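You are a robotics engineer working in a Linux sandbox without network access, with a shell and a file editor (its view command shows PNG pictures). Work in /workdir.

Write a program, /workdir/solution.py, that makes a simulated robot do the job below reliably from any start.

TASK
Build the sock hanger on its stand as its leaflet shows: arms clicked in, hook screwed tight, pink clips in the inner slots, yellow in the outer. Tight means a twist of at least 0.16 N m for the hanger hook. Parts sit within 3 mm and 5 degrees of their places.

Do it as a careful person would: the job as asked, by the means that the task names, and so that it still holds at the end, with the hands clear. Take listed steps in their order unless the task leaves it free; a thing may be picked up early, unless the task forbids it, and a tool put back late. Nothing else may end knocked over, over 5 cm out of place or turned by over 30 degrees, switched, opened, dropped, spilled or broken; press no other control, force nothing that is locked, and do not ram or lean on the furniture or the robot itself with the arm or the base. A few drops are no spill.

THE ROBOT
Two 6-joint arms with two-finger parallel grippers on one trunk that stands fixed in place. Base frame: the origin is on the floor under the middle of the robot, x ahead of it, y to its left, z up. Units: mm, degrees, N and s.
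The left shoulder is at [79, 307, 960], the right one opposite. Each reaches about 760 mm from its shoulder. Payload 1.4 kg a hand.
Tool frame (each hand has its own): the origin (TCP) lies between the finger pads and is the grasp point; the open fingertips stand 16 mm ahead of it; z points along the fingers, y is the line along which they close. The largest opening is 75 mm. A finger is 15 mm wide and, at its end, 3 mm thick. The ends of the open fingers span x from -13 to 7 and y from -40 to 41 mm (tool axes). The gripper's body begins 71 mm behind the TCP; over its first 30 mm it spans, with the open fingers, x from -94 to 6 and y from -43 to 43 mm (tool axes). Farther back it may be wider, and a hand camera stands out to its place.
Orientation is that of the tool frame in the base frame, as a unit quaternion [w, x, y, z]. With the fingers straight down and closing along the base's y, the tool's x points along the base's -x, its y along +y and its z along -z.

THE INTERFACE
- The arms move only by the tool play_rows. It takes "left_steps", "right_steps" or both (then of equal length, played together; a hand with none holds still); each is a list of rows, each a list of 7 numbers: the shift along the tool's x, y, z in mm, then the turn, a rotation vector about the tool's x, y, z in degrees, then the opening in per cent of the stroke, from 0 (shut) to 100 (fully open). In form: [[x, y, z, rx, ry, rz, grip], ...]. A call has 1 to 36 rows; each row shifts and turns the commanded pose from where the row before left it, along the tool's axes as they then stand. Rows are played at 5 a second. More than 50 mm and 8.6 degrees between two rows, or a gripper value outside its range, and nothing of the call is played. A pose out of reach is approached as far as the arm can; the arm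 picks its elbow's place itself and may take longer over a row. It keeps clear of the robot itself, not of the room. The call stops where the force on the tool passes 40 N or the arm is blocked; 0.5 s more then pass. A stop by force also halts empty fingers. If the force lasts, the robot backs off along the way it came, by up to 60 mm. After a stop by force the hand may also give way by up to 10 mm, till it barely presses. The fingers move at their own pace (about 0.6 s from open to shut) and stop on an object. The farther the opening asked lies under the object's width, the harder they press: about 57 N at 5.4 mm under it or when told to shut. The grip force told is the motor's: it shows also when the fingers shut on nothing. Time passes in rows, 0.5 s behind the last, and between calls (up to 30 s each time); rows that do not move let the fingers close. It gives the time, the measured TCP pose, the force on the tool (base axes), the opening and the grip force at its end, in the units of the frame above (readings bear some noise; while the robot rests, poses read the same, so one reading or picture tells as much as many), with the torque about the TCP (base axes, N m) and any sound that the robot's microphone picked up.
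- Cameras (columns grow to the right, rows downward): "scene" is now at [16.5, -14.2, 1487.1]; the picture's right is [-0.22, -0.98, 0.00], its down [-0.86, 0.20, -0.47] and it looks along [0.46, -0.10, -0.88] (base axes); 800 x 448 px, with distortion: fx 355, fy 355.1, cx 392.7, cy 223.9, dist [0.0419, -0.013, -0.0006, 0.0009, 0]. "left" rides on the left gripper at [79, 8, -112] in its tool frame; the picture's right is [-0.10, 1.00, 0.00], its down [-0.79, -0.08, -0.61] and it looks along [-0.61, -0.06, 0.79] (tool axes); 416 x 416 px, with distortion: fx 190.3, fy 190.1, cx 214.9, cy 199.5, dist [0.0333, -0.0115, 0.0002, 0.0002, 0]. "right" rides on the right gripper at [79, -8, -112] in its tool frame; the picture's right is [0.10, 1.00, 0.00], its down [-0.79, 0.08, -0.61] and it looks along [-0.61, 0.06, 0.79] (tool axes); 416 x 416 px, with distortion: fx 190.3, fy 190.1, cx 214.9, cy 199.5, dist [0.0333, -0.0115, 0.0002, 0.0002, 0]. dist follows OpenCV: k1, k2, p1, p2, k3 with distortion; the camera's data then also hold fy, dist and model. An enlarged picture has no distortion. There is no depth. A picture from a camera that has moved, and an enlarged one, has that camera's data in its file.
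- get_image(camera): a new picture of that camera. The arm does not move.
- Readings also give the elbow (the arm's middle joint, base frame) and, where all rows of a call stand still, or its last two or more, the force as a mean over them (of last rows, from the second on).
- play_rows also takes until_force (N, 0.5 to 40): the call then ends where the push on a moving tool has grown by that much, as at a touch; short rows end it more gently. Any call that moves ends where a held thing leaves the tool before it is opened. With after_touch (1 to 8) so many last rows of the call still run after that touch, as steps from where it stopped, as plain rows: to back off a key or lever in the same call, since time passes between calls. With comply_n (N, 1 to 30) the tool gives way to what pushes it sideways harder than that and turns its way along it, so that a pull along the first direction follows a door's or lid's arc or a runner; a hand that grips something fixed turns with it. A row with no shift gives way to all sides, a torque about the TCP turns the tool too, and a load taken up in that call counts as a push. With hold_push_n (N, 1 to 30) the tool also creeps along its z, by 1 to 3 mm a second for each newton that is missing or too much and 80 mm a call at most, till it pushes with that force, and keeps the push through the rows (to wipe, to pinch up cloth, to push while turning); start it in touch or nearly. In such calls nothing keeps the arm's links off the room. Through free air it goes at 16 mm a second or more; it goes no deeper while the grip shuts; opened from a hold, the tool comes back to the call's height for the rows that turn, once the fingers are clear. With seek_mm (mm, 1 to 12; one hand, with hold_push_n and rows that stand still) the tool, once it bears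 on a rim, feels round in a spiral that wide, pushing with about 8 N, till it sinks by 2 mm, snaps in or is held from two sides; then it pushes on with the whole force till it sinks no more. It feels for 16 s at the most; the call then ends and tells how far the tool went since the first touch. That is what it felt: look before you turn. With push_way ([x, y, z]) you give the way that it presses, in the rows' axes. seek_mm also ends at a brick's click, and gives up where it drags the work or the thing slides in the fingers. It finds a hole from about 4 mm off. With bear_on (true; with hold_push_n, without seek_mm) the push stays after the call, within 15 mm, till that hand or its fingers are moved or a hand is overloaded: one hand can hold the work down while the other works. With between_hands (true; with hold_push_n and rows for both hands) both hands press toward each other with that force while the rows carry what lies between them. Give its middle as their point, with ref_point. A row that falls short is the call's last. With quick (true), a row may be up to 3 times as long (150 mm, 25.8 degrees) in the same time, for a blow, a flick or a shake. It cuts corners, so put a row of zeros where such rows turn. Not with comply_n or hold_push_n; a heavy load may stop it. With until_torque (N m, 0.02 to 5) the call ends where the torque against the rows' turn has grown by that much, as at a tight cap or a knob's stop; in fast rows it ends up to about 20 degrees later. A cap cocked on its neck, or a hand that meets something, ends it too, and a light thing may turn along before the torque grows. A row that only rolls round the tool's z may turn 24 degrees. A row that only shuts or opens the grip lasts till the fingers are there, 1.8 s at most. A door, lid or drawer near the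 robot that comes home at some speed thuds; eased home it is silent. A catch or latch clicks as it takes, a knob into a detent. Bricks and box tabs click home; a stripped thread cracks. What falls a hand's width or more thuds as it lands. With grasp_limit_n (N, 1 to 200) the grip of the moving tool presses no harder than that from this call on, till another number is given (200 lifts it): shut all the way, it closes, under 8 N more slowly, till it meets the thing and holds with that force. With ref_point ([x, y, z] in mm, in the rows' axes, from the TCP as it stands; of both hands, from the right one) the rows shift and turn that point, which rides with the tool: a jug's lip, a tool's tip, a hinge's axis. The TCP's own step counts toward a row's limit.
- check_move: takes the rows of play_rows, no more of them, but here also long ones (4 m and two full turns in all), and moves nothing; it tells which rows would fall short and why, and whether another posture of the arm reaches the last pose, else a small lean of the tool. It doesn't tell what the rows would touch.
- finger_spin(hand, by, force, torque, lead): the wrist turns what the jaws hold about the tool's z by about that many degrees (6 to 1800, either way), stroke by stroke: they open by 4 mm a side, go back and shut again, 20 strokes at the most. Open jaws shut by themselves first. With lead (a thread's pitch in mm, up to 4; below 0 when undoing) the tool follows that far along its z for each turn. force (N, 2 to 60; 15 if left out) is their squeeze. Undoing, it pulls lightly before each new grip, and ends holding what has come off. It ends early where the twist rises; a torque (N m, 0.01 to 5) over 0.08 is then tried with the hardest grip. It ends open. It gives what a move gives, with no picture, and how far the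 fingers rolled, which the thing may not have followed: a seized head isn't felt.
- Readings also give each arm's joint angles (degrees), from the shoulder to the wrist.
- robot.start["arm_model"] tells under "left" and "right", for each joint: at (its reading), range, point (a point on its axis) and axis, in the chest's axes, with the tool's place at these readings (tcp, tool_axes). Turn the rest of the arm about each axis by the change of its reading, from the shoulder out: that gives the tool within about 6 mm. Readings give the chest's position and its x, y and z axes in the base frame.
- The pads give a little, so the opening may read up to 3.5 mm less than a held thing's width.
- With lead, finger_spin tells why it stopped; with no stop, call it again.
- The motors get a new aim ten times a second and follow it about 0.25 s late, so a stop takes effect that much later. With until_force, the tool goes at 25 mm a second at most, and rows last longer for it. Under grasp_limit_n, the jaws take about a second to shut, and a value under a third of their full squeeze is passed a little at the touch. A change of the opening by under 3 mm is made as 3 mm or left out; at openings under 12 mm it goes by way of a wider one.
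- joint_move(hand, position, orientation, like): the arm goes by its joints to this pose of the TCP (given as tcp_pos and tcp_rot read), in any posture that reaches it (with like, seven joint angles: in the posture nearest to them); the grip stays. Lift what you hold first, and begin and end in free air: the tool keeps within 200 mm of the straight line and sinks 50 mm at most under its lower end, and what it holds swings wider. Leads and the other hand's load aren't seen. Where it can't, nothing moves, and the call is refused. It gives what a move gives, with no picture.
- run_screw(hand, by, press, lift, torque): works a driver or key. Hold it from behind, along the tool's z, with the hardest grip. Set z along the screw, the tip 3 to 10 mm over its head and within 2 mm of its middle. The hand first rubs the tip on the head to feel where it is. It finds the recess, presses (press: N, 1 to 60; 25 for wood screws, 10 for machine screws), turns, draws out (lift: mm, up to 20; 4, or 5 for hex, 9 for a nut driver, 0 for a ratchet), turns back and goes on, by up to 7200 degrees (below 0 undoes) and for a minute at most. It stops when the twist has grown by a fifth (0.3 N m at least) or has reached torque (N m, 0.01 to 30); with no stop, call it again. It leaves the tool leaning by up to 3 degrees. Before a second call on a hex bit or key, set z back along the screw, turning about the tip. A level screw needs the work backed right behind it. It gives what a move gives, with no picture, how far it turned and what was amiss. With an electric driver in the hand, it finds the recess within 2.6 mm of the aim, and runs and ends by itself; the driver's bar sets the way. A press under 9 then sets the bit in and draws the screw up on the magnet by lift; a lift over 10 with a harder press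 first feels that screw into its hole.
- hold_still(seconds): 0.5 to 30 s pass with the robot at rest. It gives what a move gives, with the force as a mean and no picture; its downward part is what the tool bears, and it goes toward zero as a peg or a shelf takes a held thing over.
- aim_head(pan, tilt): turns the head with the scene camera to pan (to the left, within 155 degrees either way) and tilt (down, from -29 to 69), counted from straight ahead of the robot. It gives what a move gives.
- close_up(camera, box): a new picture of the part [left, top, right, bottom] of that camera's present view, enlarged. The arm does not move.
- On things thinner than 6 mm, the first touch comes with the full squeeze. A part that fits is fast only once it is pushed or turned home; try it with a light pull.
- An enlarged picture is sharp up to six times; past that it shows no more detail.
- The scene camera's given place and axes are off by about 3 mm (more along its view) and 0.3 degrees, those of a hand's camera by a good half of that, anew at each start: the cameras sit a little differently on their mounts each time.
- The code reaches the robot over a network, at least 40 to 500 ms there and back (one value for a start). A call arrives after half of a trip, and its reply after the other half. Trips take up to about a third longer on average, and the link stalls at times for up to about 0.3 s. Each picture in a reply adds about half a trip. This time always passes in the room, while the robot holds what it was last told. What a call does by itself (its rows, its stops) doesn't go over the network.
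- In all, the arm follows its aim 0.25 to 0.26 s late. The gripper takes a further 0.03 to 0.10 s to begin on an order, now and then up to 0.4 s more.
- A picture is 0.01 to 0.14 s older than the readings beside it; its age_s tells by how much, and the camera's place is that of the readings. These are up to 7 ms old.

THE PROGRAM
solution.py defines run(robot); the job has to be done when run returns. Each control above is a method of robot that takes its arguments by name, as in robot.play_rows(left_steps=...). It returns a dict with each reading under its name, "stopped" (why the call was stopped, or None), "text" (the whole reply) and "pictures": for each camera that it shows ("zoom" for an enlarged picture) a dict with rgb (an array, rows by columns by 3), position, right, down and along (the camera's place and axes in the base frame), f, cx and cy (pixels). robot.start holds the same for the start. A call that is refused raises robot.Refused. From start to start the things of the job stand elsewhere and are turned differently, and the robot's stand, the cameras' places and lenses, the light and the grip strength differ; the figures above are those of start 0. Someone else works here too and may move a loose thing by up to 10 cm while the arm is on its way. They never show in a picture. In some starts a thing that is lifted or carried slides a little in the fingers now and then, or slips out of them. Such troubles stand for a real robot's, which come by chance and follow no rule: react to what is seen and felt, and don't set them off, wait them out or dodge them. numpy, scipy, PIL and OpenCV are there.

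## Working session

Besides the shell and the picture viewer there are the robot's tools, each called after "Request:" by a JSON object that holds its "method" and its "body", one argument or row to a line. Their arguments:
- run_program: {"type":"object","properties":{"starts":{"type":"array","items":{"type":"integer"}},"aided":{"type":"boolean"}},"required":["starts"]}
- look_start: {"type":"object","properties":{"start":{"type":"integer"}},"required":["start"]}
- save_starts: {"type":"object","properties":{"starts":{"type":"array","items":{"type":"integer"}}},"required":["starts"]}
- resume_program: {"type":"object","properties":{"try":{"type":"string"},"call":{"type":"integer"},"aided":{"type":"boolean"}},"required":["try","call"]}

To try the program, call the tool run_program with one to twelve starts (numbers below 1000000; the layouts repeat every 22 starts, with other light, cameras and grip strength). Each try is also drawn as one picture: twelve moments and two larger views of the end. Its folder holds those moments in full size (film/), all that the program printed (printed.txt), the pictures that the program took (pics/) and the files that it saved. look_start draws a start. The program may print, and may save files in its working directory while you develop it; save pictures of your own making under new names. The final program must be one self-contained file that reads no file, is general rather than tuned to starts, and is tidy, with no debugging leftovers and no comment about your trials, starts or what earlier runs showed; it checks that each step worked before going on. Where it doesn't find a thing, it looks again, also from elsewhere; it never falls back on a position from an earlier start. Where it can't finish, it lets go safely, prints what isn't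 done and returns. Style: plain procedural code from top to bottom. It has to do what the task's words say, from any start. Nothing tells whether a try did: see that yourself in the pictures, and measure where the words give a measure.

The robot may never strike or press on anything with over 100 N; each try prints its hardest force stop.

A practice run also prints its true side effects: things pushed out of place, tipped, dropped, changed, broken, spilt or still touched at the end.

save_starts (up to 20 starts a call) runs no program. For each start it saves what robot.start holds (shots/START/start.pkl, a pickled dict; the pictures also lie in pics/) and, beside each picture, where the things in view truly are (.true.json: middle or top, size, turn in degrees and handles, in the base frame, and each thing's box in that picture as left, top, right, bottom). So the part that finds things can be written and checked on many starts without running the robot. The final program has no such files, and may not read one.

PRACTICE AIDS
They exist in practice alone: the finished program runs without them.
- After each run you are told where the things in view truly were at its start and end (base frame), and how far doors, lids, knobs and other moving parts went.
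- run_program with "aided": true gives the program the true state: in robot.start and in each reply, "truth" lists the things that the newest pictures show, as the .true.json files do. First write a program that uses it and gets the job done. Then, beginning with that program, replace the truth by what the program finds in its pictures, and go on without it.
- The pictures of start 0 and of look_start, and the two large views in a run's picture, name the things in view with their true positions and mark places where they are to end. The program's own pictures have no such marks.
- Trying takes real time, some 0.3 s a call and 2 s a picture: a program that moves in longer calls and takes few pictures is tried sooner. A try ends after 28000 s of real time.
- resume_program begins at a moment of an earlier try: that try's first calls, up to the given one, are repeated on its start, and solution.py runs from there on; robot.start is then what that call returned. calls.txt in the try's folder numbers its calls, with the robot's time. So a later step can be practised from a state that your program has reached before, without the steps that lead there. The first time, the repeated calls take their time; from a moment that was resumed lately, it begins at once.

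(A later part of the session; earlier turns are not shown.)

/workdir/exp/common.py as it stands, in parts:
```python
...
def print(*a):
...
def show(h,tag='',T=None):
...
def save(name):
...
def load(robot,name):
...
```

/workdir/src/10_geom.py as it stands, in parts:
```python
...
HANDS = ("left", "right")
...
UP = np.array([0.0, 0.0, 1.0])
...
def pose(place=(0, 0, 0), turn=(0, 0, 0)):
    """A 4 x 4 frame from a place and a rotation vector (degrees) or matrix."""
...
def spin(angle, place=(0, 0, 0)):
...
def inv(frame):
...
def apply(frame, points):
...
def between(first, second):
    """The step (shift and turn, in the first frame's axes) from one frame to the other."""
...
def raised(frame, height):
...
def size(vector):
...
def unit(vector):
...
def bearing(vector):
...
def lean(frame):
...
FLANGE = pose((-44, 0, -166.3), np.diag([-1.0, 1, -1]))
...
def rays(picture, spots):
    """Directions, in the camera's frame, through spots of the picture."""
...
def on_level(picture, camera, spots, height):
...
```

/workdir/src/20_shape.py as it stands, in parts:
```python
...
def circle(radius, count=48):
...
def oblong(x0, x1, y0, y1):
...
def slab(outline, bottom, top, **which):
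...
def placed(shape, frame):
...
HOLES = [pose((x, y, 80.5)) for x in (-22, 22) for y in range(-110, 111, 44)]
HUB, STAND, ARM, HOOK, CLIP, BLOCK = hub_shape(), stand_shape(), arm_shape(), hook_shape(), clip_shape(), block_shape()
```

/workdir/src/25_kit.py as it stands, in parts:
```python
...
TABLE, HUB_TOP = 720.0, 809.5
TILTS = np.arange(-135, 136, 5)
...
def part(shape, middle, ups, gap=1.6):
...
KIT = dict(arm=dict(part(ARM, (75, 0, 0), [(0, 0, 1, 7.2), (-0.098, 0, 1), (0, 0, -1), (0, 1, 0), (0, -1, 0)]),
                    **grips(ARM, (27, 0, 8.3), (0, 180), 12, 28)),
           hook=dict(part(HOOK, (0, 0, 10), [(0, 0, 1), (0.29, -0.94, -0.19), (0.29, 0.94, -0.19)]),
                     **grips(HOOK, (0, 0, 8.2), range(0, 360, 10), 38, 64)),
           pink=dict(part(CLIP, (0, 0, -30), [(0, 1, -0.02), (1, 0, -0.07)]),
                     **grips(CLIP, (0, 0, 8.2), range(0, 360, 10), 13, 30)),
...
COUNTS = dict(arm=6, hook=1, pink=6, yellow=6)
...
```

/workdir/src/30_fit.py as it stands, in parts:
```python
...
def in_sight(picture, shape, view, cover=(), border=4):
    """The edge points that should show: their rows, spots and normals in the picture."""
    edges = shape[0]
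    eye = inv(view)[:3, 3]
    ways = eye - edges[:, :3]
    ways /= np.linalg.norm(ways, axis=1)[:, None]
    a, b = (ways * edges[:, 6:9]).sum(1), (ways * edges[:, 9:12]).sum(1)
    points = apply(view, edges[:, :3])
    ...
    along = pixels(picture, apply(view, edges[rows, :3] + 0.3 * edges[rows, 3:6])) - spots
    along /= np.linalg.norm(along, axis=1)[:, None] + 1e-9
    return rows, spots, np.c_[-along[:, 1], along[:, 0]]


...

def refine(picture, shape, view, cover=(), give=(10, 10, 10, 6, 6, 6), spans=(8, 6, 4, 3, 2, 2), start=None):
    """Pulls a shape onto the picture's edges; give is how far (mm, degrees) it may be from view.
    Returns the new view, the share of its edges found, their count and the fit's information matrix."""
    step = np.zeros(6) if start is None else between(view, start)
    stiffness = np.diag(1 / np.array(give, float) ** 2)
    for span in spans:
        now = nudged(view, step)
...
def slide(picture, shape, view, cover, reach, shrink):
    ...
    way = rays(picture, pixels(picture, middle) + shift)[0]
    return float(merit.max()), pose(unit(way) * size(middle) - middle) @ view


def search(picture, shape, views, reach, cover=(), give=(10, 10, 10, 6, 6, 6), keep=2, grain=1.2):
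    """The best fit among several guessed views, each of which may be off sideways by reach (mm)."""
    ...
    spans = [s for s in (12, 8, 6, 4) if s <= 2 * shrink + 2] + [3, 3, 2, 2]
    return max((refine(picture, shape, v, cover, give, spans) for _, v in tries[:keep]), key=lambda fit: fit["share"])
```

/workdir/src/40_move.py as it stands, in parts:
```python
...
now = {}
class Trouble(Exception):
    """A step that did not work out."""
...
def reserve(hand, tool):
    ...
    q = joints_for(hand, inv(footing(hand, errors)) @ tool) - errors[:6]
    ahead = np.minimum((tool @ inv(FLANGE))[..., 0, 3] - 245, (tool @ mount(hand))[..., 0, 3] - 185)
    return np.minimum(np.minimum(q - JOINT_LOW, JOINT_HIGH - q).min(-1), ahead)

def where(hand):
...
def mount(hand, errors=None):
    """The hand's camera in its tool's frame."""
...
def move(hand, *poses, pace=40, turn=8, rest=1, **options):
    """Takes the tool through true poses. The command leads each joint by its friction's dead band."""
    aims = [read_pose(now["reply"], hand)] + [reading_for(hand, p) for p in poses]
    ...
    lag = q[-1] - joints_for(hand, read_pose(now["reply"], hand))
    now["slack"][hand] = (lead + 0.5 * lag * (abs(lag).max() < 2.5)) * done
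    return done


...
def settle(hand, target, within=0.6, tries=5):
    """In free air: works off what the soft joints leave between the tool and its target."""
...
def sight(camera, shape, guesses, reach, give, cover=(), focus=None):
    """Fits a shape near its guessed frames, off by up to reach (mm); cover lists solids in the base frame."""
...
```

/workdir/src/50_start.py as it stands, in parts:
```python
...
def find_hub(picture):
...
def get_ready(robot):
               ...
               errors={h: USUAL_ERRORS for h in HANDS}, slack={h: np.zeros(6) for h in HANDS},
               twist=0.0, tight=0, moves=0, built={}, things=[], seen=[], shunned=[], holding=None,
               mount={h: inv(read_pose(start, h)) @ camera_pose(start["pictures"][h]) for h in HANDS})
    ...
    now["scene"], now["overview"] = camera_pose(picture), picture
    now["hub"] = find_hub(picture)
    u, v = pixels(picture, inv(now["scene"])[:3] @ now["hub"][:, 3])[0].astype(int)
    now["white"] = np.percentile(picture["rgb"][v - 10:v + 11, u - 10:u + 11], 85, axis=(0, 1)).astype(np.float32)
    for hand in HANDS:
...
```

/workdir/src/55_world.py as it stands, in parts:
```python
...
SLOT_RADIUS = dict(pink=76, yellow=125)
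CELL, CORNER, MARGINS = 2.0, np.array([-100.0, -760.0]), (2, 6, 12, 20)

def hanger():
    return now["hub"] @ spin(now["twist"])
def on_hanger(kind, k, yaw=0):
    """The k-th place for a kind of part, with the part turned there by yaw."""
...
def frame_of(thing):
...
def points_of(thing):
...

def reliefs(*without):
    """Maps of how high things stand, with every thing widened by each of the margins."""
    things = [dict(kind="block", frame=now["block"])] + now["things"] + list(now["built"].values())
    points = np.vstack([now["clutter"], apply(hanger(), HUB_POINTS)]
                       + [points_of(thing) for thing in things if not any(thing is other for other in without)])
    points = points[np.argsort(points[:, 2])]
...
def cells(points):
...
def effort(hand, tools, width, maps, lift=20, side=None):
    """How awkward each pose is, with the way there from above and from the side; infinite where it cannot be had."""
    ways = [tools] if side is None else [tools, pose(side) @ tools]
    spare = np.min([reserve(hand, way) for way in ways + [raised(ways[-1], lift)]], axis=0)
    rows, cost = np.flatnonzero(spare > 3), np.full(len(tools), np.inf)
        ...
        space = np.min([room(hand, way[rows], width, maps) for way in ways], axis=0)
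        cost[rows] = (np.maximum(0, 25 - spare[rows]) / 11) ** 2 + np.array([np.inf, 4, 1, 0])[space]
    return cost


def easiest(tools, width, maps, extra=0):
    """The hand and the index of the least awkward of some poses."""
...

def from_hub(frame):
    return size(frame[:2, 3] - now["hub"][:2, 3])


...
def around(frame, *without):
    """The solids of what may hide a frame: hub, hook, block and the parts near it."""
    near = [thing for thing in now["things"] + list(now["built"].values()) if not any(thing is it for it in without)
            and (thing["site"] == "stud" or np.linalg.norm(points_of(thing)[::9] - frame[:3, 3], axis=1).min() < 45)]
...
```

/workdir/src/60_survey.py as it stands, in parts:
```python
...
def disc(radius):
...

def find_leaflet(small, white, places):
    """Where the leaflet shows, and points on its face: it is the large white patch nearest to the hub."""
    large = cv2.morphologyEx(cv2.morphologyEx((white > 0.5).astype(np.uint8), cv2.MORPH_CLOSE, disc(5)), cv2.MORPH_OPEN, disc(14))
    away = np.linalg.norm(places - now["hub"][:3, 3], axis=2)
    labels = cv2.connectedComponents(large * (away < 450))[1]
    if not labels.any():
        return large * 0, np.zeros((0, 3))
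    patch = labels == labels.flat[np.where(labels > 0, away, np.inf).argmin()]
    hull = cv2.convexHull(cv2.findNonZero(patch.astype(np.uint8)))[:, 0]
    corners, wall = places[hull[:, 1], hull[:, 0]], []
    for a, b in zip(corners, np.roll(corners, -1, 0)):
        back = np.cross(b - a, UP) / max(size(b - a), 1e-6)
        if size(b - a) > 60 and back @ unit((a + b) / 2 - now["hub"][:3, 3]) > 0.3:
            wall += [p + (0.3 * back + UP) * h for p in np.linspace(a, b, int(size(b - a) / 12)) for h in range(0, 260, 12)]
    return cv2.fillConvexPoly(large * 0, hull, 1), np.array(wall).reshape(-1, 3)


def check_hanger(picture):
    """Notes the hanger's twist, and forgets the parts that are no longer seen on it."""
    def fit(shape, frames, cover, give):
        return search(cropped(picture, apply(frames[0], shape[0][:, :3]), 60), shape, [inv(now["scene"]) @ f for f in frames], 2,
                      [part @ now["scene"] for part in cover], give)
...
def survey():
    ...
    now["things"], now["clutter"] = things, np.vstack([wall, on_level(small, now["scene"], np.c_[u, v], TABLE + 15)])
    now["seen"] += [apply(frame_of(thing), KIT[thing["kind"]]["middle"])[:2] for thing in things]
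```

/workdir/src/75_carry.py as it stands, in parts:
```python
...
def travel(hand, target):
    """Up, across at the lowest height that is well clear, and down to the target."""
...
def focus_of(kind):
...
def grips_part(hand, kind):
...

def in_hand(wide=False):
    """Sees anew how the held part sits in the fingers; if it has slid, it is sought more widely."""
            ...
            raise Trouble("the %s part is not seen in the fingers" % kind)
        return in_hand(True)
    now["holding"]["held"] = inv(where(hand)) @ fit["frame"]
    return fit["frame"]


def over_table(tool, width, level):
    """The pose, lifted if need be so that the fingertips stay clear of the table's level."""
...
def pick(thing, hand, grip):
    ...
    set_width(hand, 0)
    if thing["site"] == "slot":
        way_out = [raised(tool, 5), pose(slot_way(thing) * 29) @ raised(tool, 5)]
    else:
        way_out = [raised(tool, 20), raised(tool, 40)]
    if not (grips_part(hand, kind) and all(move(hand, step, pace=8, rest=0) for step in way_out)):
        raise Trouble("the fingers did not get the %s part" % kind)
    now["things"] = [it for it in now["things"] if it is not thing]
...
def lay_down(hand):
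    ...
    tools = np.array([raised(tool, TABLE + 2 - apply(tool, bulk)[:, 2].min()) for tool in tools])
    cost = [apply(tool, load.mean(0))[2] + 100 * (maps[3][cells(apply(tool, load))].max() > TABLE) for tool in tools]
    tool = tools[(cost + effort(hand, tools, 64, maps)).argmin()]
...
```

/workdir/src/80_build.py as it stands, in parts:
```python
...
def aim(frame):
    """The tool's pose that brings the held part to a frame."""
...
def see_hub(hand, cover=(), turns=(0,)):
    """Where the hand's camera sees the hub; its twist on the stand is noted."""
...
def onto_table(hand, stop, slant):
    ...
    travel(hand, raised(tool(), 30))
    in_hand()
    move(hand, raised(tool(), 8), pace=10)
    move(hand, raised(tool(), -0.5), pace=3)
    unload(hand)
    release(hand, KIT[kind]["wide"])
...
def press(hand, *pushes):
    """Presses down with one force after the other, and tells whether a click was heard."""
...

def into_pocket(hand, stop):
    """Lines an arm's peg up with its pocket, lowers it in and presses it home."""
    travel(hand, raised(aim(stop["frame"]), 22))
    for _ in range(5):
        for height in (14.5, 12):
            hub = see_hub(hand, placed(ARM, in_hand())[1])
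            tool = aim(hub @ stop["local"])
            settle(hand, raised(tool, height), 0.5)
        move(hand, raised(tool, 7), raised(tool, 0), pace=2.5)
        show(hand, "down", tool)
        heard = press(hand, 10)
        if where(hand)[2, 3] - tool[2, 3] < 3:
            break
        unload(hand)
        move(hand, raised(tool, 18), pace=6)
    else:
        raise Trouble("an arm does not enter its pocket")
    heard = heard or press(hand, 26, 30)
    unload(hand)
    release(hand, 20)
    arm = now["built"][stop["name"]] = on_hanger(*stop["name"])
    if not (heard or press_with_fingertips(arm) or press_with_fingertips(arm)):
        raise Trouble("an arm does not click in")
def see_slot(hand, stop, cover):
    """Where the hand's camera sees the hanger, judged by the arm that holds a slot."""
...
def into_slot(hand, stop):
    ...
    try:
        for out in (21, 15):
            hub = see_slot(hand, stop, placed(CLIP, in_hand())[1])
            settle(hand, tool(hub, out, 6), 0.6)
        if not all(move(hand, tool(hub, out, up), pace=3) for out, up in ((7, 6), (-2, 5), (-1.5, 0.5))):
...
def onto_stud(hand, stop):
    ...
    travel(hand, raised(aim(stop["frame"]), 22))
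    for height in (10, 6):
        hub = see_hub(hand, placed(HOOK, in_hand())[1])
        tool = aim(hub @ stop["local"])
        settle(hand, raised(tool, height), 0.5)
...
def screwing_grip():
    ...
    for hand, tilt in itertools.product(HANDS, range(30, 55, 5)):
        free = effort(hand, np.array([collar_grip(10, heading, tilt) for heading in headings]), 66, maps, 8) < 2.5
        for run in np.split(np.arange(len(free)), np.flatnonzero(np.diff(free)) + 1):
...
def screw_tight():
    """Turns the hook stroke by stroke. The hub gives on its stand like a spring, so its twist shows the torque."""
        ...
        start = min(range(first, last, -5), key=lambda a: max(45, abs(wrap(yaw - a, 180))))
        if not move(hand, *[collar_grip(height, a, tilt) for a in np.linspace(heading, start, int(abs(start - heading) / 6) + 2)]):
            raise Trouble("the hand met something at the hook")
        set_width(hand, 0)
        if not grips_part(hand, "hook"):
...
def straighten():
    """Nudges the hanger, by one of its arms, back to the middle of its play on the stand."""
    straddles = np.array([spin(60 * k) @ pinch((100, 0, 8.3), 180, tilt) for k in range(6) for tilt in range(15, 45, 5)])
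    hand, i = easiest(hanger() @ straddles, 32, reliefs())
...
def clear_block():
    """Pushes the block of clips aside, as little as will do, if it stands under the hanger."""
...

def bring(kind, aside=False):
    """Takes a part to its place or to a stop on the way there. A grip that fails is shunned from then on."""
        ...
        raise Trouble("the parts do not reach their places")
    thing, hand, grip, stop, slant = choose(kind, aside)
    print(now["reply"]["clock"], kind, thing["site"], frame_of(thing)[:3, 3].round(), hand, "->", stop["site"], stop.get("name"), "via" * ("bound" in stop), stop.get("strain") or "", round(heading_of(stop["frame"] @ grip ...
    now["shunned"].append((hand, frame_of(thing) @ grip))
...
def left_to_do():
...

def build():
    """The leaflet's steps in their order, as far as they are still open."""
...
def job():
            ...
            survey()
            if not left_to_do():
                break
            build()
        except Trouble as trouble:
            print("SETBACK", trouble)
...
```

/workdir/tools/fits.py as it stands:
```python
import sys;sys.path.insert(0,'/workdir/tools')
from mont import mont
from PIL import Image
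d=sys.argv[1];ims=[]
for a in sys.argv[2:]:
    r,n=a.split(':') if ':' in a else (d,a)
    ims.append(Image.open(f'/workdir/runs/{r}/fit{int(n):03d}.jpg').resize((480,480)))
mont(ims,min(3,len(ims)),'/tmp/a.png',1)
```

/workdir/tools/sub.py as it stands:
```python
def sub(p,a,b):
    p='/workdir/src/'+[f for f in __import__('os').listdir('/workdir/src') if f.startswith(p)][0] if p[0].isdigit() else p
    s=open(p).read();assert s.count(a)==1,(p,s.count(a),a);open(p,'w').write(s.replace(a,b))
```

```bash
cd /workdir; python3 - <<'E'
from PIL import Image
a=Image.open('runs/033_start1/pano0050.jpg').crop((450,0,1250,560)).resize((1600,1120));a.save('/tmp/a.png')
E
cat tools/p7.py | head -30; ls runs | wc -l; ls runs/*/pano0050.jpg
```

```text
t0=__import__('time').time()
exec(open('/workdir/tools/dev.py').read())
print('load',round(time.time()-t0,1),len(hand_points(30)[0]))
def prep(s):
    c=f'/tmp/sv{s}.pkl'
    if os.path.exists(c):now.clear();now.update(pickle.load(open(c,'rb')));return
    P=state(s);v=pixels(P,apply(inv(now['scene']),now['hub'][:3,3]))[0].astype(int)
    now['white']=np.percentile(P['rgb'][v[1]-40:v[1]+40,v[0]-40:v[0]+40].reshape(-1,3),85,axis=0).astype(np.float32)
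    now.update(twist=0.0, built={}, things=[], seen=[], shunned=[], holding=None)
    globals().update(panorama=lambda:P,park=lambda h:0);survey()
    pickle.dump({k:v for k,v in now.items() if k not in('pano',)},open(c,'wb'))
def desc(T):return '%.0f/%.0f'%(bearing(T[:3,1])-90,np.degrees(np.arctan2(-T[2,0],-T[2,2])))
if __name__=='__main__':
  for s in map(int,sys.argv[2:]):
    prep(s);print('=== layout',s,now['hub'][:2,3],len(now['things']));t0=time.time()
    for kind in COUNTS:
        for n in range(20):
            if not open_goals(kind):break
            try:thing,hand,G,stop,slant=choose(kind)
            except Trouble as e:print('TROUBLE',e);break
            final='bound' not in stop;L=now.pop('log')
            if not final or max(L)>4 or kind=='hook':print(L,kind,thing['site'],frame_of(thing)[:2,3].round(0),hand[0],desc(frame_of(thing)@G),'->',stop.get('name',stop['frame'][:2,3].round(0)),desc(stop['frame']@G),slant or '','' if final else 'VIA')
            now['things']=[t for t in now['things'] if t is not thing]
            if final:now['built'][stop['name']]=stop
            else:now['things'].append(stop)
        if kind==sys.argv[1]:break
    print(round(time.time()-t0),'s')
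63
runs/033_start0/pano0050.jpg
runs/033_start1/pano0050.jpg
runs/033_start10/pano0050.jpg
runs/033_start2/pano0050.jpg
runs/033_start4/pano0050.jpg
runs/033_start7/pano0050.jpg
```

View /tmp/a.png

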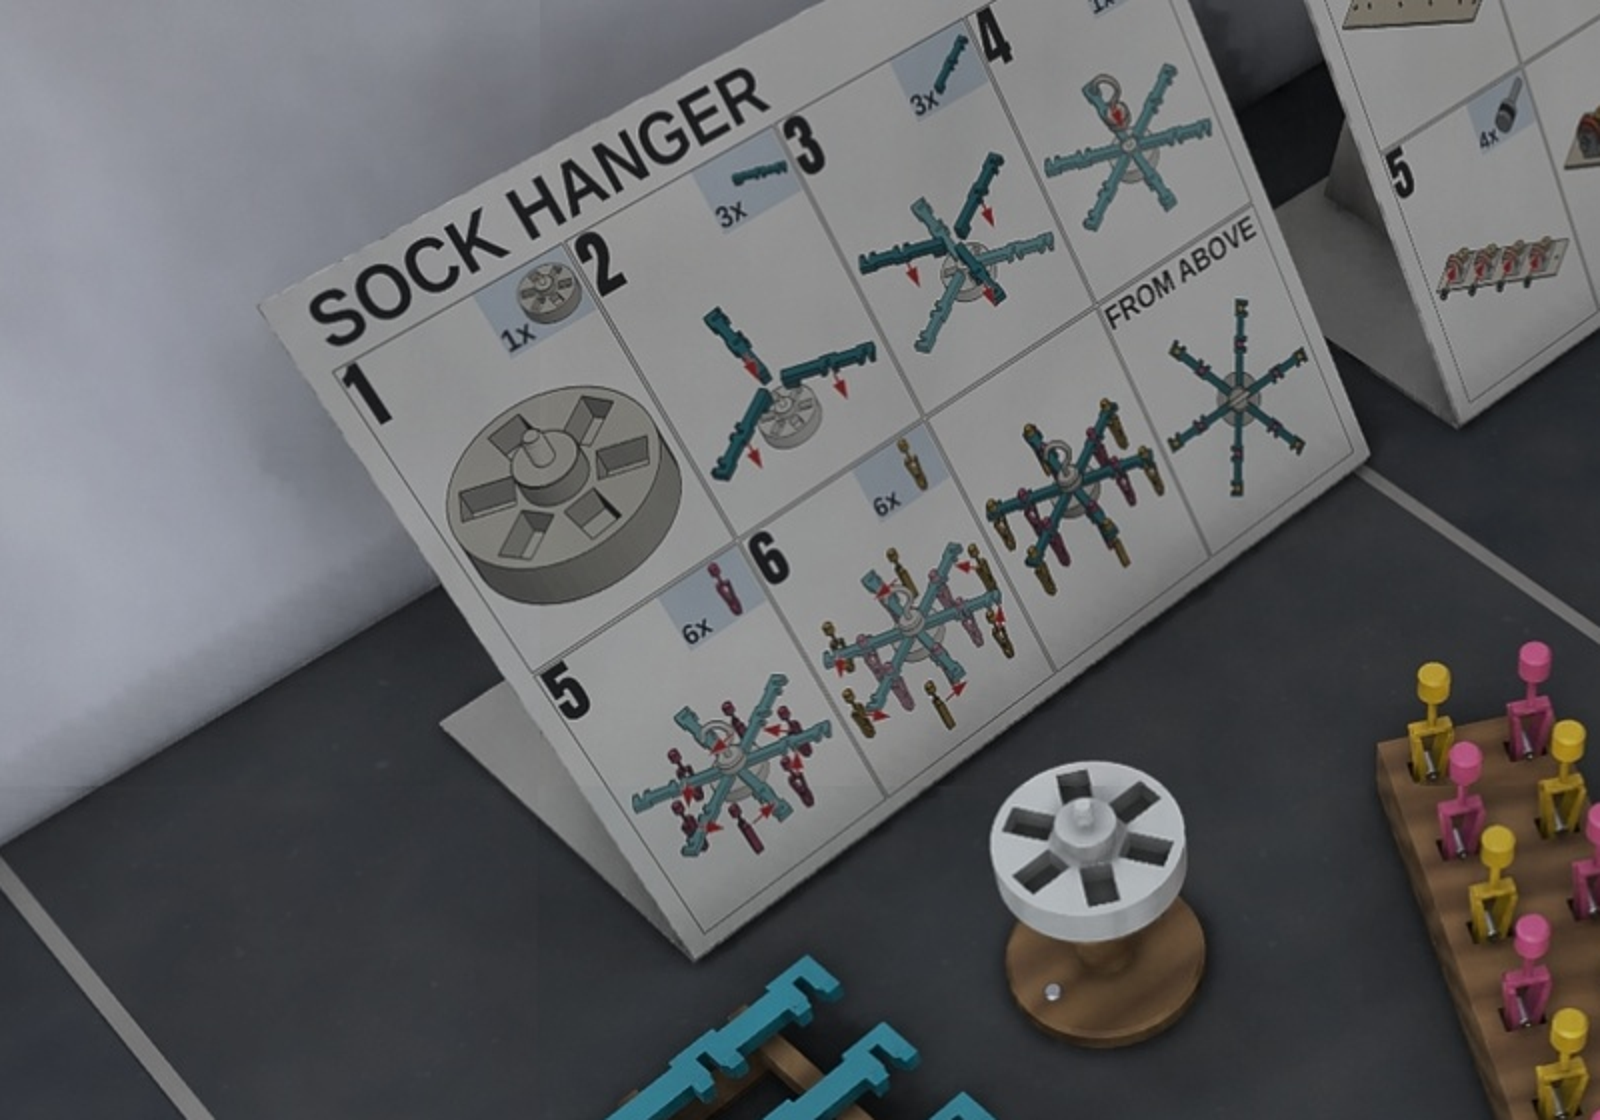

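```bash
cd /workdir; cat > /tmp/t.py <<'E'
exec(open('/workdir/tools/dev.py').read())
now.update(pickle.load(open('runs/033_start1/at0050.pkl','rb')));p=dict(f=4*now['lens']['scene']['f'],cx=1120.,cy=460.)
px=lambda u,v:(450+(u+.5)/2-.5,(v+.5)/2-.5)
a,b,f=on_level(p,now['scene'],[px(694,962),px(1370,457),px(440,724)],720)
u=unit(b-a);n=np.cross(u,UP)*-1
print(a,b,size(b-a),(f-a)@u,(f-a)@n)
w=rays(p,[px(258,307)])[0]@now['scene'][:3,:3].T;o=now['scene'][:3,3]
t=o+w*((a-o)@u/(w@u));print(t,(t-a)@n,t[2]-720,size(t-a), (now['hub'][:3,3]-a)@u,(now['hub'][:3,3]-a)@n)
E
python3 /tmp/t.py; grep -n 'def state' -A16 tools/dev.py; ls /tmp/sv*.pkl | wc -l
```

```text
[548.49 275.02 720.  ] [856.23 -14.48 720.  ] 422.5122371482761 0.7101324947886221 191.49858164382988
[649.96 382.88 983.56] 148.08112638160864 263.55798700691867 302.3091670882394 119.7807443809 -128.56219773104186
53:def state(s,run=None):
54-    f=sorted(glob.glob(f'/workdir/runs/{run or "*"}_start{s}/state.pkl'))[0 if run is None else -1]
55-    now.clear();now.update(pickle.load(open(f,'rb')));return now['pano']
8
```

```bash
cd /workdir; python3 tools/fits.py 033_start2 24 26 28 25 27 9
```

```text
(no output)
```

View /tmp/a.png

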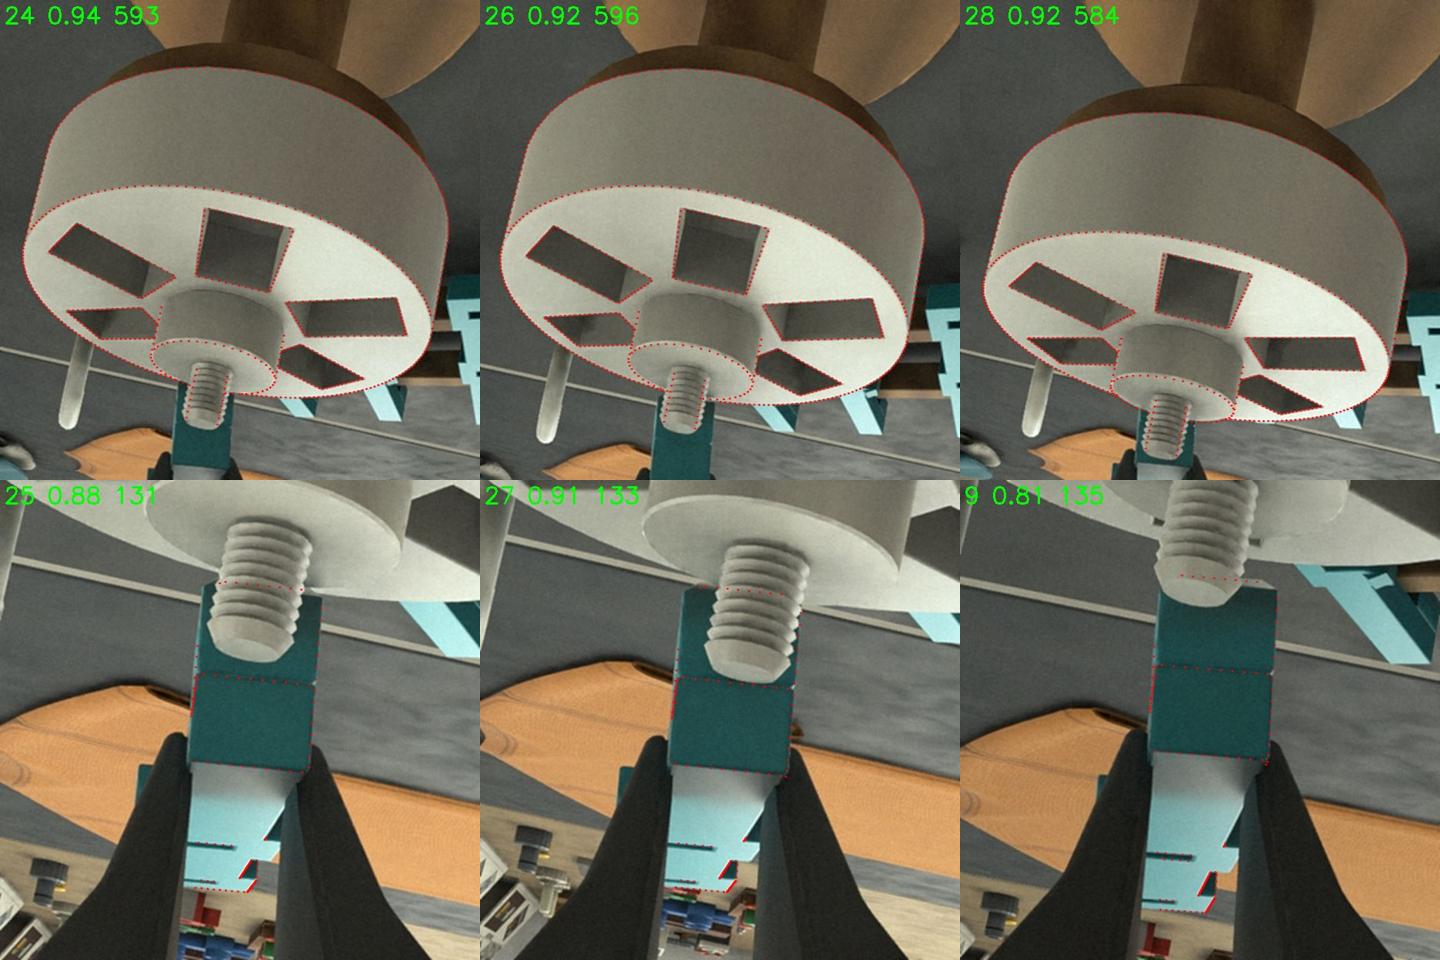

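```bash
cd /workdir; cat > /tmp/e.py <<'E'
import sys;sys.path.insert(0,'/workdir/tools')
from sub import sub
# trunk, near-enough moves
sub('40','''    ahead = np.minimum((tool @ inv(FLANGE))[..., 0, 3] - 245, (tool @ mount(hand))[..., 0, 3] - 185)
''','''    ahead = (tool[..., 0, :] @ np.array([(-44, 0, -166, 1), (-44, 0, -100, 1), (79, 0, -112, 1)]).T - (240, 246, 188)).min(-1)
''')
sub('40','''    now["slack"][hand] = (lead + 0.5 * lag * (abs(lag).max() < 2.5)) * done
    return done
''','''    now["slack"][hand] = (lead + 0.5 * lag * (abs(lag).max() < 2.5)) * done
    return done or not now["reply"]["stopped"] and abs(between(where(hand), poses[-1])).max() < 4
''')
sub('40','''"""Takes the tool through true poses. The command leads each joint by its friction's dead band."""''',
'''"""Takes the tool through true poses and tells whether it got there. The command leads each joint by its friction."""''')
# edges seen end-on carry no evidence
sub('30','''    along /= np.linalg.norm(along, axis=1)[:, None] + 1e-9
    return rows, spots, np.c_[-along[:, 1], along[:, 0]]
''','''    length = np.linalg.norm(along, axis=1)
    plain = length * points[rows, 2] > 0.06 * picture["f"]
    return rows[plain], spots[plain], (along[plain] / length[plain, None])[:, ::-1] * (-1, 1)
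''')
sub('30','''    return float(merit.max()), pose(''','''    return float(merit.max() * np.sqrt(len(rows))), pose(''')
sub('30','''key=lambda fit: fit["share"])''','''key=lambda fit: (fit["share"] - 0.3) * fit["count"])''')
sub('30','''cover=(), give=(10, 10, 10, 6, 6, 6), keep=2, grain=1.2):''','''cover=(), give=(10, 10, 10, 6, 6, 6), grain=1.2):''')
sub('30','''    return max((refine(picture, shape, v, cover, give, spans) for _, v in tries[:keep]), key=lambda fit: (fit["share"] - 0.3) * fit["count"])''',
'''    fits = [refine(picture, shape, view, cover, give, spans) for _, view in tries[:2 + len(tries) // 8]]
    return max(fits, key=lambda fit: (fit["share"] - 0.3) * fit["count"])''')
sub('30','''spans=(8, 6, 4, 3, 2, 2), start=None):''','''spans=(8, 6, 4, 3, 2, 2)):''')
sub('30','''    step = np.zeros(6) if start is None else between(view, start)
    stiffness = np.diag(1 / np.array(give, float) ** 2)
''','''    step, stiffness = np.zeros(6), np.diag(1 / np.array(give, float) ** 2)
''')
# leaflet
sub('20','''HUB, STAND, ARM, HOOK, CLIP, BLOCK =''','''LEAFLET_FACE = pose(turn=(60, 0, 0))
LEAFLET = placed(slab(oblong(-210, 210, 0, 297), -1, 0, foot=False, sides=False), LEAFLET_FACE)
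HUB, STAND, ARM, HOOK, CLIP, BLOCK =''')
s=open('/workdir/src/60_survey.py').read()
a=s.index('def find_leaflet');b=s.index('def check_hanger')
s=s[:a]+'''def find_leaflet(small, white, places):
    """Where the leaflet shows, and points on its face: it is the large white patch nearest to the hub."""
    large = cv2.morphologyEx(cv2.morphologyEx((white > 0.5).astype(np.uint8), cv2.MORPH_CLOSE, disc(5)), cv2.MORPH_OPEN, disc(14))
    away = np.linalg.norm(places - now["hub"][:3, 3], axis=2)
    labels = cv2.connectedComponents(large * (away < 450))[1]
    if not labels.any():
        raise Trouble("the leaflet was not found")
    patch = labels == labels.flat[np.where(labels > 0, away, np.inf).argmin()]
    hull = cv2.convexHull(cv2.findNonZero(patch.astype(np.uint8)))[:, 0]
    corners = places[hull[:, 1], hull[:, 0]]
    runs = np.roll(corners, -1, 0) - corners
    i = np.argmax([np.cross(run, UP) @ unit(corner + run / 2 - now["hub"][:3, 3]) for corner, run in zip(corners, runs)])
    foot = spin(bearing(-runs[i]), corners[i] + runs[i] / 2)
    views = [inv(now["scene"]) @ foot @ spin(turn) @ pose((x, 0, 0)) for x in range(-105, 106, 15) for turn in (-4, -2, 0, 2, 4)]
    fit = search(small, LEAFLET, views, 8, give=(10, 10, 0.01, 0.01, 0.01, 3))
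    print("leaflet", round(fit["share"], 2), fit["count"], between(foot, now["scene"] @ fit["view"]))
    face = np.stack(np.meshgrid(np.arange(-216, 217, 4), np.arange(0, 305, 4), [0]), -1).reshape(-1, 3)
    return cv2.fillConvexPoly(large * 0, hull, 1), apply(now["scene"] @ fit["view"] @ LEAFLET_FACE, face)


'''+s[b:]
s=s.replace('''    now["seen"] += [apply(frame_of(thing), KIT[thing["kind"]]["middle"])[:2] for thing in things]
''','''    lain = [points_of(thing)[:, :2] for thing in things + [dict(kind="block", frame=now["block"])]]
    now["ground"] = ConvexHull(np.vstack(lain + [now["ground"].points[now["ground"].vertices]]))
''')
open('/workdir/src/60_survey.py','w').write(s)
sub('50','''things=[], seen=[], shunned=[]''','''things=[], shunned=[]''')
sub('50','''    now["hub"] = find_hub(picture)
''','''    now["hub"] = find_hub(picture)
    now["ground"] = ConvexHull(now["hub"][:2, 3] + circle(250, 16))
''')
# world
sub('55','''def reliefs(*without):
    """Maps of how high things stand, with every thing widened by each of the margins."""
    things = [dict(kind="block", frame=now["block"])] + now["things"] + list(now["built"].values())
''','''def reliefs(*without, more=()):
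    """Maps of how high things stand, with every thing widened by each of the margins."""
    things = [dict(kind="block", frame=now["block"]), *now["things"], *now["built"].values(), *more]
''')
sub('55','''    """How awkward each pose is, with the way there from above and from the side; infinite where it cannot be had."""''',
'''    """How awkward each pose is, with the way there from above and from the side; infinite where it cannot be had.

    Poses near one that has failed count as awkward."""''')
sub('55','''np.array([np.inf, 4, 1, 0])[space]
    return cost
''','''np.array([np.inf, 4, 1, 0])[space]
    for tool in (tool for other, tool in now["shunned"] if other == hand):
        cost += 6 * (np.linalg.norm(tools[:, :3, 3] - tool[:3, 3], axis=1) < 15) * ((tools[:, :3, :3] * tool[:3, :3]).sum((1, 2)) > 2.9)
    return cost
''')
sub('55','''def from_hub(frame):
    return size(frame[:2, 3] - now["hub"][:2, 3])
''','''def from_hub(points):
    return np.linalg.norm(points[..., :2] - now["hub"][:2, 3], axis=-1)


def on_ground(points):
    """Which points are surely over the table: near the hub or among the places where the kit has lain."""
    return (points[:, :2] @ now["ground"].equations[:, :2].T + now["ground"].equations[:, 2]).max(1) < 5
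''')
E
python3 /tmp/e.py
cat > src/70_plan.py <<'E'


# ---------------------------------------------------------------- choosing hand, grip and way

HOP = 7.0
ROLLS = (0, 3, -3, 5, -5, 7, -7, 9, -9)


def slot_way(stop):
    """The direction in which a slot is open."""
    return (hanger() @ spin(60 * stop["name"][1]))[:3, :3] @ (0, -1, 0)


def way_out(stop, maps):
    """The shift that takes a part out of its slot or from under the hanger; None where it can be lifted straight."""
    points = points_of(stop)
    if stop["site"] == "slot":
        return slot_way(stop) * 28 + 5 * UP
    if stop["site"] == "table" and (maps[2][cells(points[from_hub(points) < 155])] > HUB_TOP).any():
        nearest = (points[from_hub(points).argmin()] - now["hub"][:3, 3]) * (1, 1, 0)
        return unit(nearest) * 158 - nearest + UP * min(25, HUB_TOP - 6 - points[:, 2].max())


def efforts(stop, maps, picking):
    """For each hand and grip, how awkward it is to hold a part at a stop."""
    kit, frame = KIT[stop["kind"]], frame_of(stop)
    tools = frame @ kit["grips"]
    usable = kit["fine"] & (abs(tools[..., 2, 1]) < 0.2) & (tools[..., 2, 2] < (-0.62 if stop["site"] == "stud" else -0.49))
    if stop["site"] == "pocket":
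        usable &= (TILTS >= -10) & (TILTS <= 55)
    lift, side = dict(slot=75, hole=90).get(stop["site"], 20), way_out(stop, maps)
    width = kit["wide"] if picking or stop["site"] != "pocket" else 20
    cost = np.full((2, *usable.shape), np.inf)
    for i, hand in enumerate(HANDS):
        cost[i][usable] = effort(hand, tools[usable], width, maps, lift, side)
        for turn in (-20, -40, -60) if stop["site"] == "stud" else ():
            cost[i][usable] = np.maximum(cost[i][usable], effort(hand, frame @ spin(turn) @ kit["grips"][usable], width, maps))
    return cost + stop.get("strain", 0) + 4 * (side is not None and stop["site"] == "table")


def tipped(cost):
    """Efforts for setting the hook down on a slant, from which it drops upright."""
    padded = np.pad(cost, ((0, 0), (0, 0), (6, 6)), constant_values=np.inf)
    return np.array([padded[..., 6 + k:6 + k + cost.shape[2]] + (k / 3) ** 2 for k in range(-6, 7)])


def slanting(stop):
    return stop["kind"] == "hook" and stop["site"] == "table" and lean(stop["frame"]) < 10


def free_spots(maps):
    """Some spots of the bare table, clear of the hanger."""
    grid = np.stack(np.meshgrid(np.arange(240, 700, 20), np.arange(-400, 420, 20), [TABLE]), -1).reshape(-1, 3)
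    grid = grid[(from_hub(grid) > 175) & np.all([on_ground(grid + (*step, 0)) for step in circle(25, 8)], axis=0)]
    free = cv2.distanceTransform((maps[0] <= TABLE).astype(np.uint8), cv2.DIST_L2, 3)[cells(grid)] * CELL
    free, spots = np.minimum(free, 90) - grid[:, 0] / 25, []
    while len(spots) < 12 and free.max() > 8:
        spots.append(grid[free.argmax()])
        free[np.linalg.norm(grid - spots[-1], axis=1) < 55] = 0
    return spots


def bare(points, maps):
    return on_ground(points).all() and maps[2][cells(points)].max() <= TABLE


def way_stops(kind, things, maps):
    """Stops where one of the things can be set down, to be taken anew with another grip or hand."""
    stops = []
    if kind in SLOT_RADIUS:
        taken = list(now["built"]) + [thing.get("name") for thing in now["things"]]
        stops += [on_hanger(kind, k, yaw) for k in range(6) if (kind, k) not in taken for yaw in range(0, 360, 20)]
    if any(thing["site"] == "table" for thing in things):
        rests = KIT[kind]["rests"][1:2] if kind == "arm" else KIT[kind]["rests"]
        frames = [spin(yaw, spot) @ rest for spot in free_spots(maps) for rest in rests for yaw in range(0, 360, 20)]
        stops += [dict(kind=kind, site="table", frame=frame) for frame in frames if bare(apply(frame, KIT[kind]["points"]), maps)]
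    return stops


def askew(stop, roll):
    """A pocket entered with the arm rolled a little, which its play allows and which gains reach."""
    local = stop["local"] @ pose((0, 0, -9), (roll, 0, 0)) @ pose((0, 0, 9))
    return dict(stop, local=local, frame=hanger() @ local, strain=abs(roll) * 0.7)


def open_goals(kind):
    """The free places for a kind of part; each is a list of stops that are all equally right.

    As in the leaflet, three arms go into every other pocket first."""
    free = [k for k in range(COUNTS[kind]) if (kind, k) not in now["built"]]
    if kind == "arm" and 3 < len(free) < 6:
        free = [k for k in free if ("arm", (k + 2) % 6) in now["built"] or ("arm", (k + 4) % 6) in now["built"]]
    if kind == "arm":
        return [[askew(on_hanger(kind, k), roll) for roll in ROLLS] for k in free]
    return [[on_hanger(kind, k, yaw) for yaw in range(0, 360, 20 if kind == "hook" else 180)] for k in free]


def among(thing, things):
    return any(thing is other for other in things)


def routes(things, urgent=(), aside=()):
    """For each free place, the first move on the easiest way there; the most awkward place comes first.

    A way has up to two stops between. With aside (arms still to come), it begins with one that these leave free.
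    A move is the place's name, the thing, the hand, the grip, the stop and the slant at which to let go there."""
    kind, habit = things[0]["kind"], ((abs(TILTS) - 25) / 45) ** 2 + 0.5 * (TILTS < 0)
    picks = np.array([efforts(thing, reliefs(thing), True) + habit for thing in things])
    haste = np.reshape([20 * among(thing, urgent) for thing in things], (-1, 1, 1, 1))
    maps, moves, stops = reliefs(*things[:len(things) == 1]), [], None
    for goal in open_goals(kind):
        ends = np.array([efforts(stop, maps, False) for stop in goal])
        options, onward, name = goal, ends, goal[0]["name"]
        if aside or (picks + ends.min(0) - haste).min() > HOP - haste.max():
            if stops is None:
                later = reliefs(*things[:len(things) == 1], more=aside)
                stops = way_stops(kind, things, later)
                takes = np.array([efforts(stop, later, True) for stop in stops]).reshape(-1, *ends.shape[1:])
                leaves = np.array([tipped(c).min(0) if slanting(stop) else c for stop, c in zip(stops, takes)]).reshape(takes.shape)
            for _ in range(2):
                worth = HOP + (takes + habit + onward.min(0)).min((1, 2, 3))
                options = goal + [dict(stop, bound=name) for stop in stops]
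                onward = np.concatenate([ends, leaves + worth[:, None, None, None]])
            onward[:len(goal)] += np.inf if aside else 0
        total = picks + onward.min(0)
        i, *grip = np.unravel_index((total - haste).argmin(), total.shape)
        stop = options[onward[(slice(None), *grip)].argmin()]
        slant = 5 * (tipped(efforts(stop, later, True))[(slice(None), *grip)].argmin() - 6) if slanting(stop) else 0
        urge = total.min() * (-1 if aside else 1) + 1000 * (things[i].get("bound") == name)
        if total.min() < np.inf:
            moves.append((urge, name, things[i], HANDS[grip[0]], KIT[kind]["grips"][grip[1], grip[2]], stop, slant))
        now["log"] = now.get("log", []) + [round(float(total.min()), 1)]
    return [move_[1:] for move_ in sorted(moves, key=lambda move_: -move_[0])]


def hindered(things, arms):
    """The things that get harder to take once these arms stand."""
    return [thing for thing in things if arms and
            efforts(thing, reliefs(thing, more=arms), True).min() > efforts(thing, reliefs(thing), True).min() + 2.5]


def choose(kind):
    """The next move of a kind of part. What an arm of the hanger would shut in is used or put aside before."""
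    things = [thing for thing in now["things"] if thing["kind"] == kind]
    if not things:
        raise Trouble("no further %s part was found" % kind)
    coming = [on_hanger("arm", k) for k in range(6) if ("arm", k) not in now["built"]]
    urgent = hindered([thing for thing in now["things"] if thing["site"] == "table" and "bound" not in thing], coming)
    moves = routes([thing for thing in things if thing["site"] == "slot"][:1] or things, urgent)
    if not moves:
        raise Trouble("no way was found to bring a %s part to its place" % kind)
    for name, thing, *rest in moves:
        if not hindered([other for other in urgent if other is not thing], [on_hanger(*name)]):
            return thing, *rest
    for thing in hindered([other for other in urgent if other is not moves[0][1]], [on_hanger(*moves[0][0])]):
        for move_ in routes([thing], aside=coming):
            return move_[1:]
    return moves[0][1:]
E
cat > /tmp/e.py <<'E'
import sys;sys.path.insert(0,'/workdir/tools')
from sub import sub
sub('70','''def among(thing, things):
    return any(thing is other for other in things)


''','')
sub('55','''def hanger():''','''def among(thing, things):
    return any(thing is other for other in things)


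def hanger():''')
sub('55','''for thing in things if not any(thing is other for other in without)])''','''for thing in things if not among(thing, without)])''')
sub('55','''if not any(thing is it for it in without)''','''if not among(thing, without)''')
s=open('/workdir/src/75_carry.py').read()
a=s.index('def in_hand');b=s.index('def over_table')
s=s[:a]+'''def in_hand():
    """Sees anew how the held part sits in the fingers; if it seems to have slid, it is sought more widely."""
    hand, kind, held = (now["holding"][key] for key in ("hand", "kind", "held"))
    if not grips_part(hand, kind):
        raise Trouble("the %s part has slipped" % kind)
    pad, fits = where(hand) @ pose((0, 0, 12)), []
    give = np.array([1, 1, 1, 1, 1, 0.1 if kind in SLOT_RADIUS else 1.5])
    for turns, reach in (((0,), 3), (range(-27, 28, 3), 7)):
        guesses = [pad @ pose(turn=(0, turn, 0)) @ pose((0, 0, -12)) @ held for turn in turns]
        fits.append(sight(hand, KIT[kind]["shape"], guesses, reach, give * (1 + reach / 4), around(where(hand) @ held), focus_of(kind)))
        if fits[0]["share"] > 0.7:
            break
    fit = fits[-1] if fits[-1]["share"] > fits[0]["share"] + 0.08 else fits[0]
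    if fit["share"] < 0.45:
        raise Trouble("the %s part is not seen in the fingers" % kind)
    now["holding"]["held"] = inv(where(hand)) @ fit["frame"]


def held_solids():
    holding = now["holding"]
    return placed(KIT[holding["kind"]]["shape"], where(holding["hand"]) @ holding["held"])[1]


'''+s[b:]
open('/workdir/src/75_carry.py','w').write(s)
sub('75','''    if thing["site"] == "slot":
        way_out = [raised(tool, 5), pose(slot_way(thing) * 29) @ raised(tool, 5)]
    else:
        way_out = [raised(tool, 20), raised(tool, 40)]
    if not (grips_part(hand, kind) and all(move(hand, step, pace=8, rest=0) for step in way_out)):
''','''    shift = way_out(thing, reliefs(thing))
    steps = [raised(tool, 20), raised(tool, 40)] if shift is None else [raised(tool, shift[2]), pose(shift) @ tool]
    if not (grips_part(hand, kind) and all(move(hand, step, pace=8, rest=0) for step in steps)):
''')
sub('75','''    in_hand(True)


def unload''','''    in_hand()


def unload''')
sub('75','''    cost = [apply(tool, load.mean(0))[2] + 100 * (maps[3][cells(apply(tool, load))].max() > TABLE) for tool in tools]''',
'''    cost = [apply(tool, load.mean(0))[2] + 100 * (not bare(apply(tool, load), maps)) for tool in tools]''')
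s=open('/workdir/src/80_build.py').read()
a=s.index('def into_pocket');b=s.index('    heard = heard or press(hand, 26, 30)')
s=s[:a]+'''def into_pocket(hand, stop):
    """Lines an arm's peg up with its pocket, lowers it in and presses it home.

    The camera judges the peg's distance least well, so further tries aim a little outward or inward."""
    travel(hand, raised(aim(stop["frame"]), 30))
    for outward in (0, 2, -1.5, 3.5, 0.5, -2.5, 2, 5):
        in_hand()
        for height in (14.5, 12):
            tool = aim(see_hub(hand, held_solids()) @ stop["local"] @ pose((outward, 0, 0)))
            settle(hand, raised(tool, height), 0.5)
        move(hand, raised(tool, 7), raised(tool, 0), pace=2.5)
        show(hand, "down", tool)
        heard = press(hand, 10)
        peg = apply(inv(see_hub(hand, held_solids()) @ stop["local"]) @ where(hand) @ now["holding"]["held"], (24, 0, 0))
        print("peg", outward, peg)
        if heard or peg[2] < 5:
            break
        unload(hand)
        move(hand, raised(tool, 14), raised(tool, 28), pace=6)
    else:
        raise Trouble("an arm does not enter its pocket")
'''+s[b:]
open('/workdir/src/80_build.py','w').write(s)
sub('80','''        for out in (21, 15):
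            hub = see_slot(hand, stop, placed(CLIP, in_hand())[1])
''','''        in_hand()
        for out in (21, 15):
            hub = see_slot(hand, stop, held_solids())
''')
sub('80','''    for height in (10, 6):
        hub = see_hub(hand, placed(HOOK, in_hand())[1])
''','''    in_hand()
    for height in (10, 6):
        hub = see_hub(hand, held_solids())
''')
sub('80','''66, maps, 8) < 2.5''','''66, maps, 8) < 1.8''')
sub('80','''int(abs(start - heading) / 6) + 2)]):
            raise''','''int(abs(start - heading) / 6) + 2)]):
            now["shunned"].append((hand, where(hand)))
            raise''')
sub('80','''def bring(kind, aside=False):''','''def bring(kind):''')
sub('80','''choose(kind, aside)''','''choose(kind)''')
sub('80','''print(now["reply"]["clock"], kind, thing["site"]''','''print(now["reply"]["clock"], thing["kind"], thing["site"]''')
sub('80','''stop.get("strain") or ""''','''round(stop.get("strain", 0) / 0.7) or ""''')
s=open('/workdir/src/80_build.py').read()
a=s.index('def build');b=s.index('def run')
s=s[:a]+'''def next_step():
    """Does the first of the leaflet's steps that is still open."""
    clear_block()
    for kind in COUNTS:
        if open_goals(kind) or kind == "hook" and now["tight"] < 2:
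            while open_goals(kind):
                bring(kind)
            return screw_tight() if kind == "hook" else None
    straighten()


'''+s[b:]
s=s.replace('''            if not left_to_do():
                break
            build()
''','''            if not left_to_do() and (abs(now["twist"]) < 0.8 or now["nudges"] > 2):
                break
            next_step()
''').replace('''    straddles = np''','''    now["nudges"] += 1
    straddles = np''')
open('/workdir/src/80_build.py','w').write(s)
sub('50','tight=0, moves=0,','tight=0, moves=0, nudges=0,')
E
python3 /tmp/e.py; ls runs/033_start2/pics | head -5; ls runs/033_start2/pics | wc -l; du -sh runs; df -h /workdir | tail -1
```

```text
000_left.json
000_left.png
000_right.json
000_right.png
000_scene.json
350
3.3G	runs
/dev/vda        252G  4.8G   77G   6% /
```

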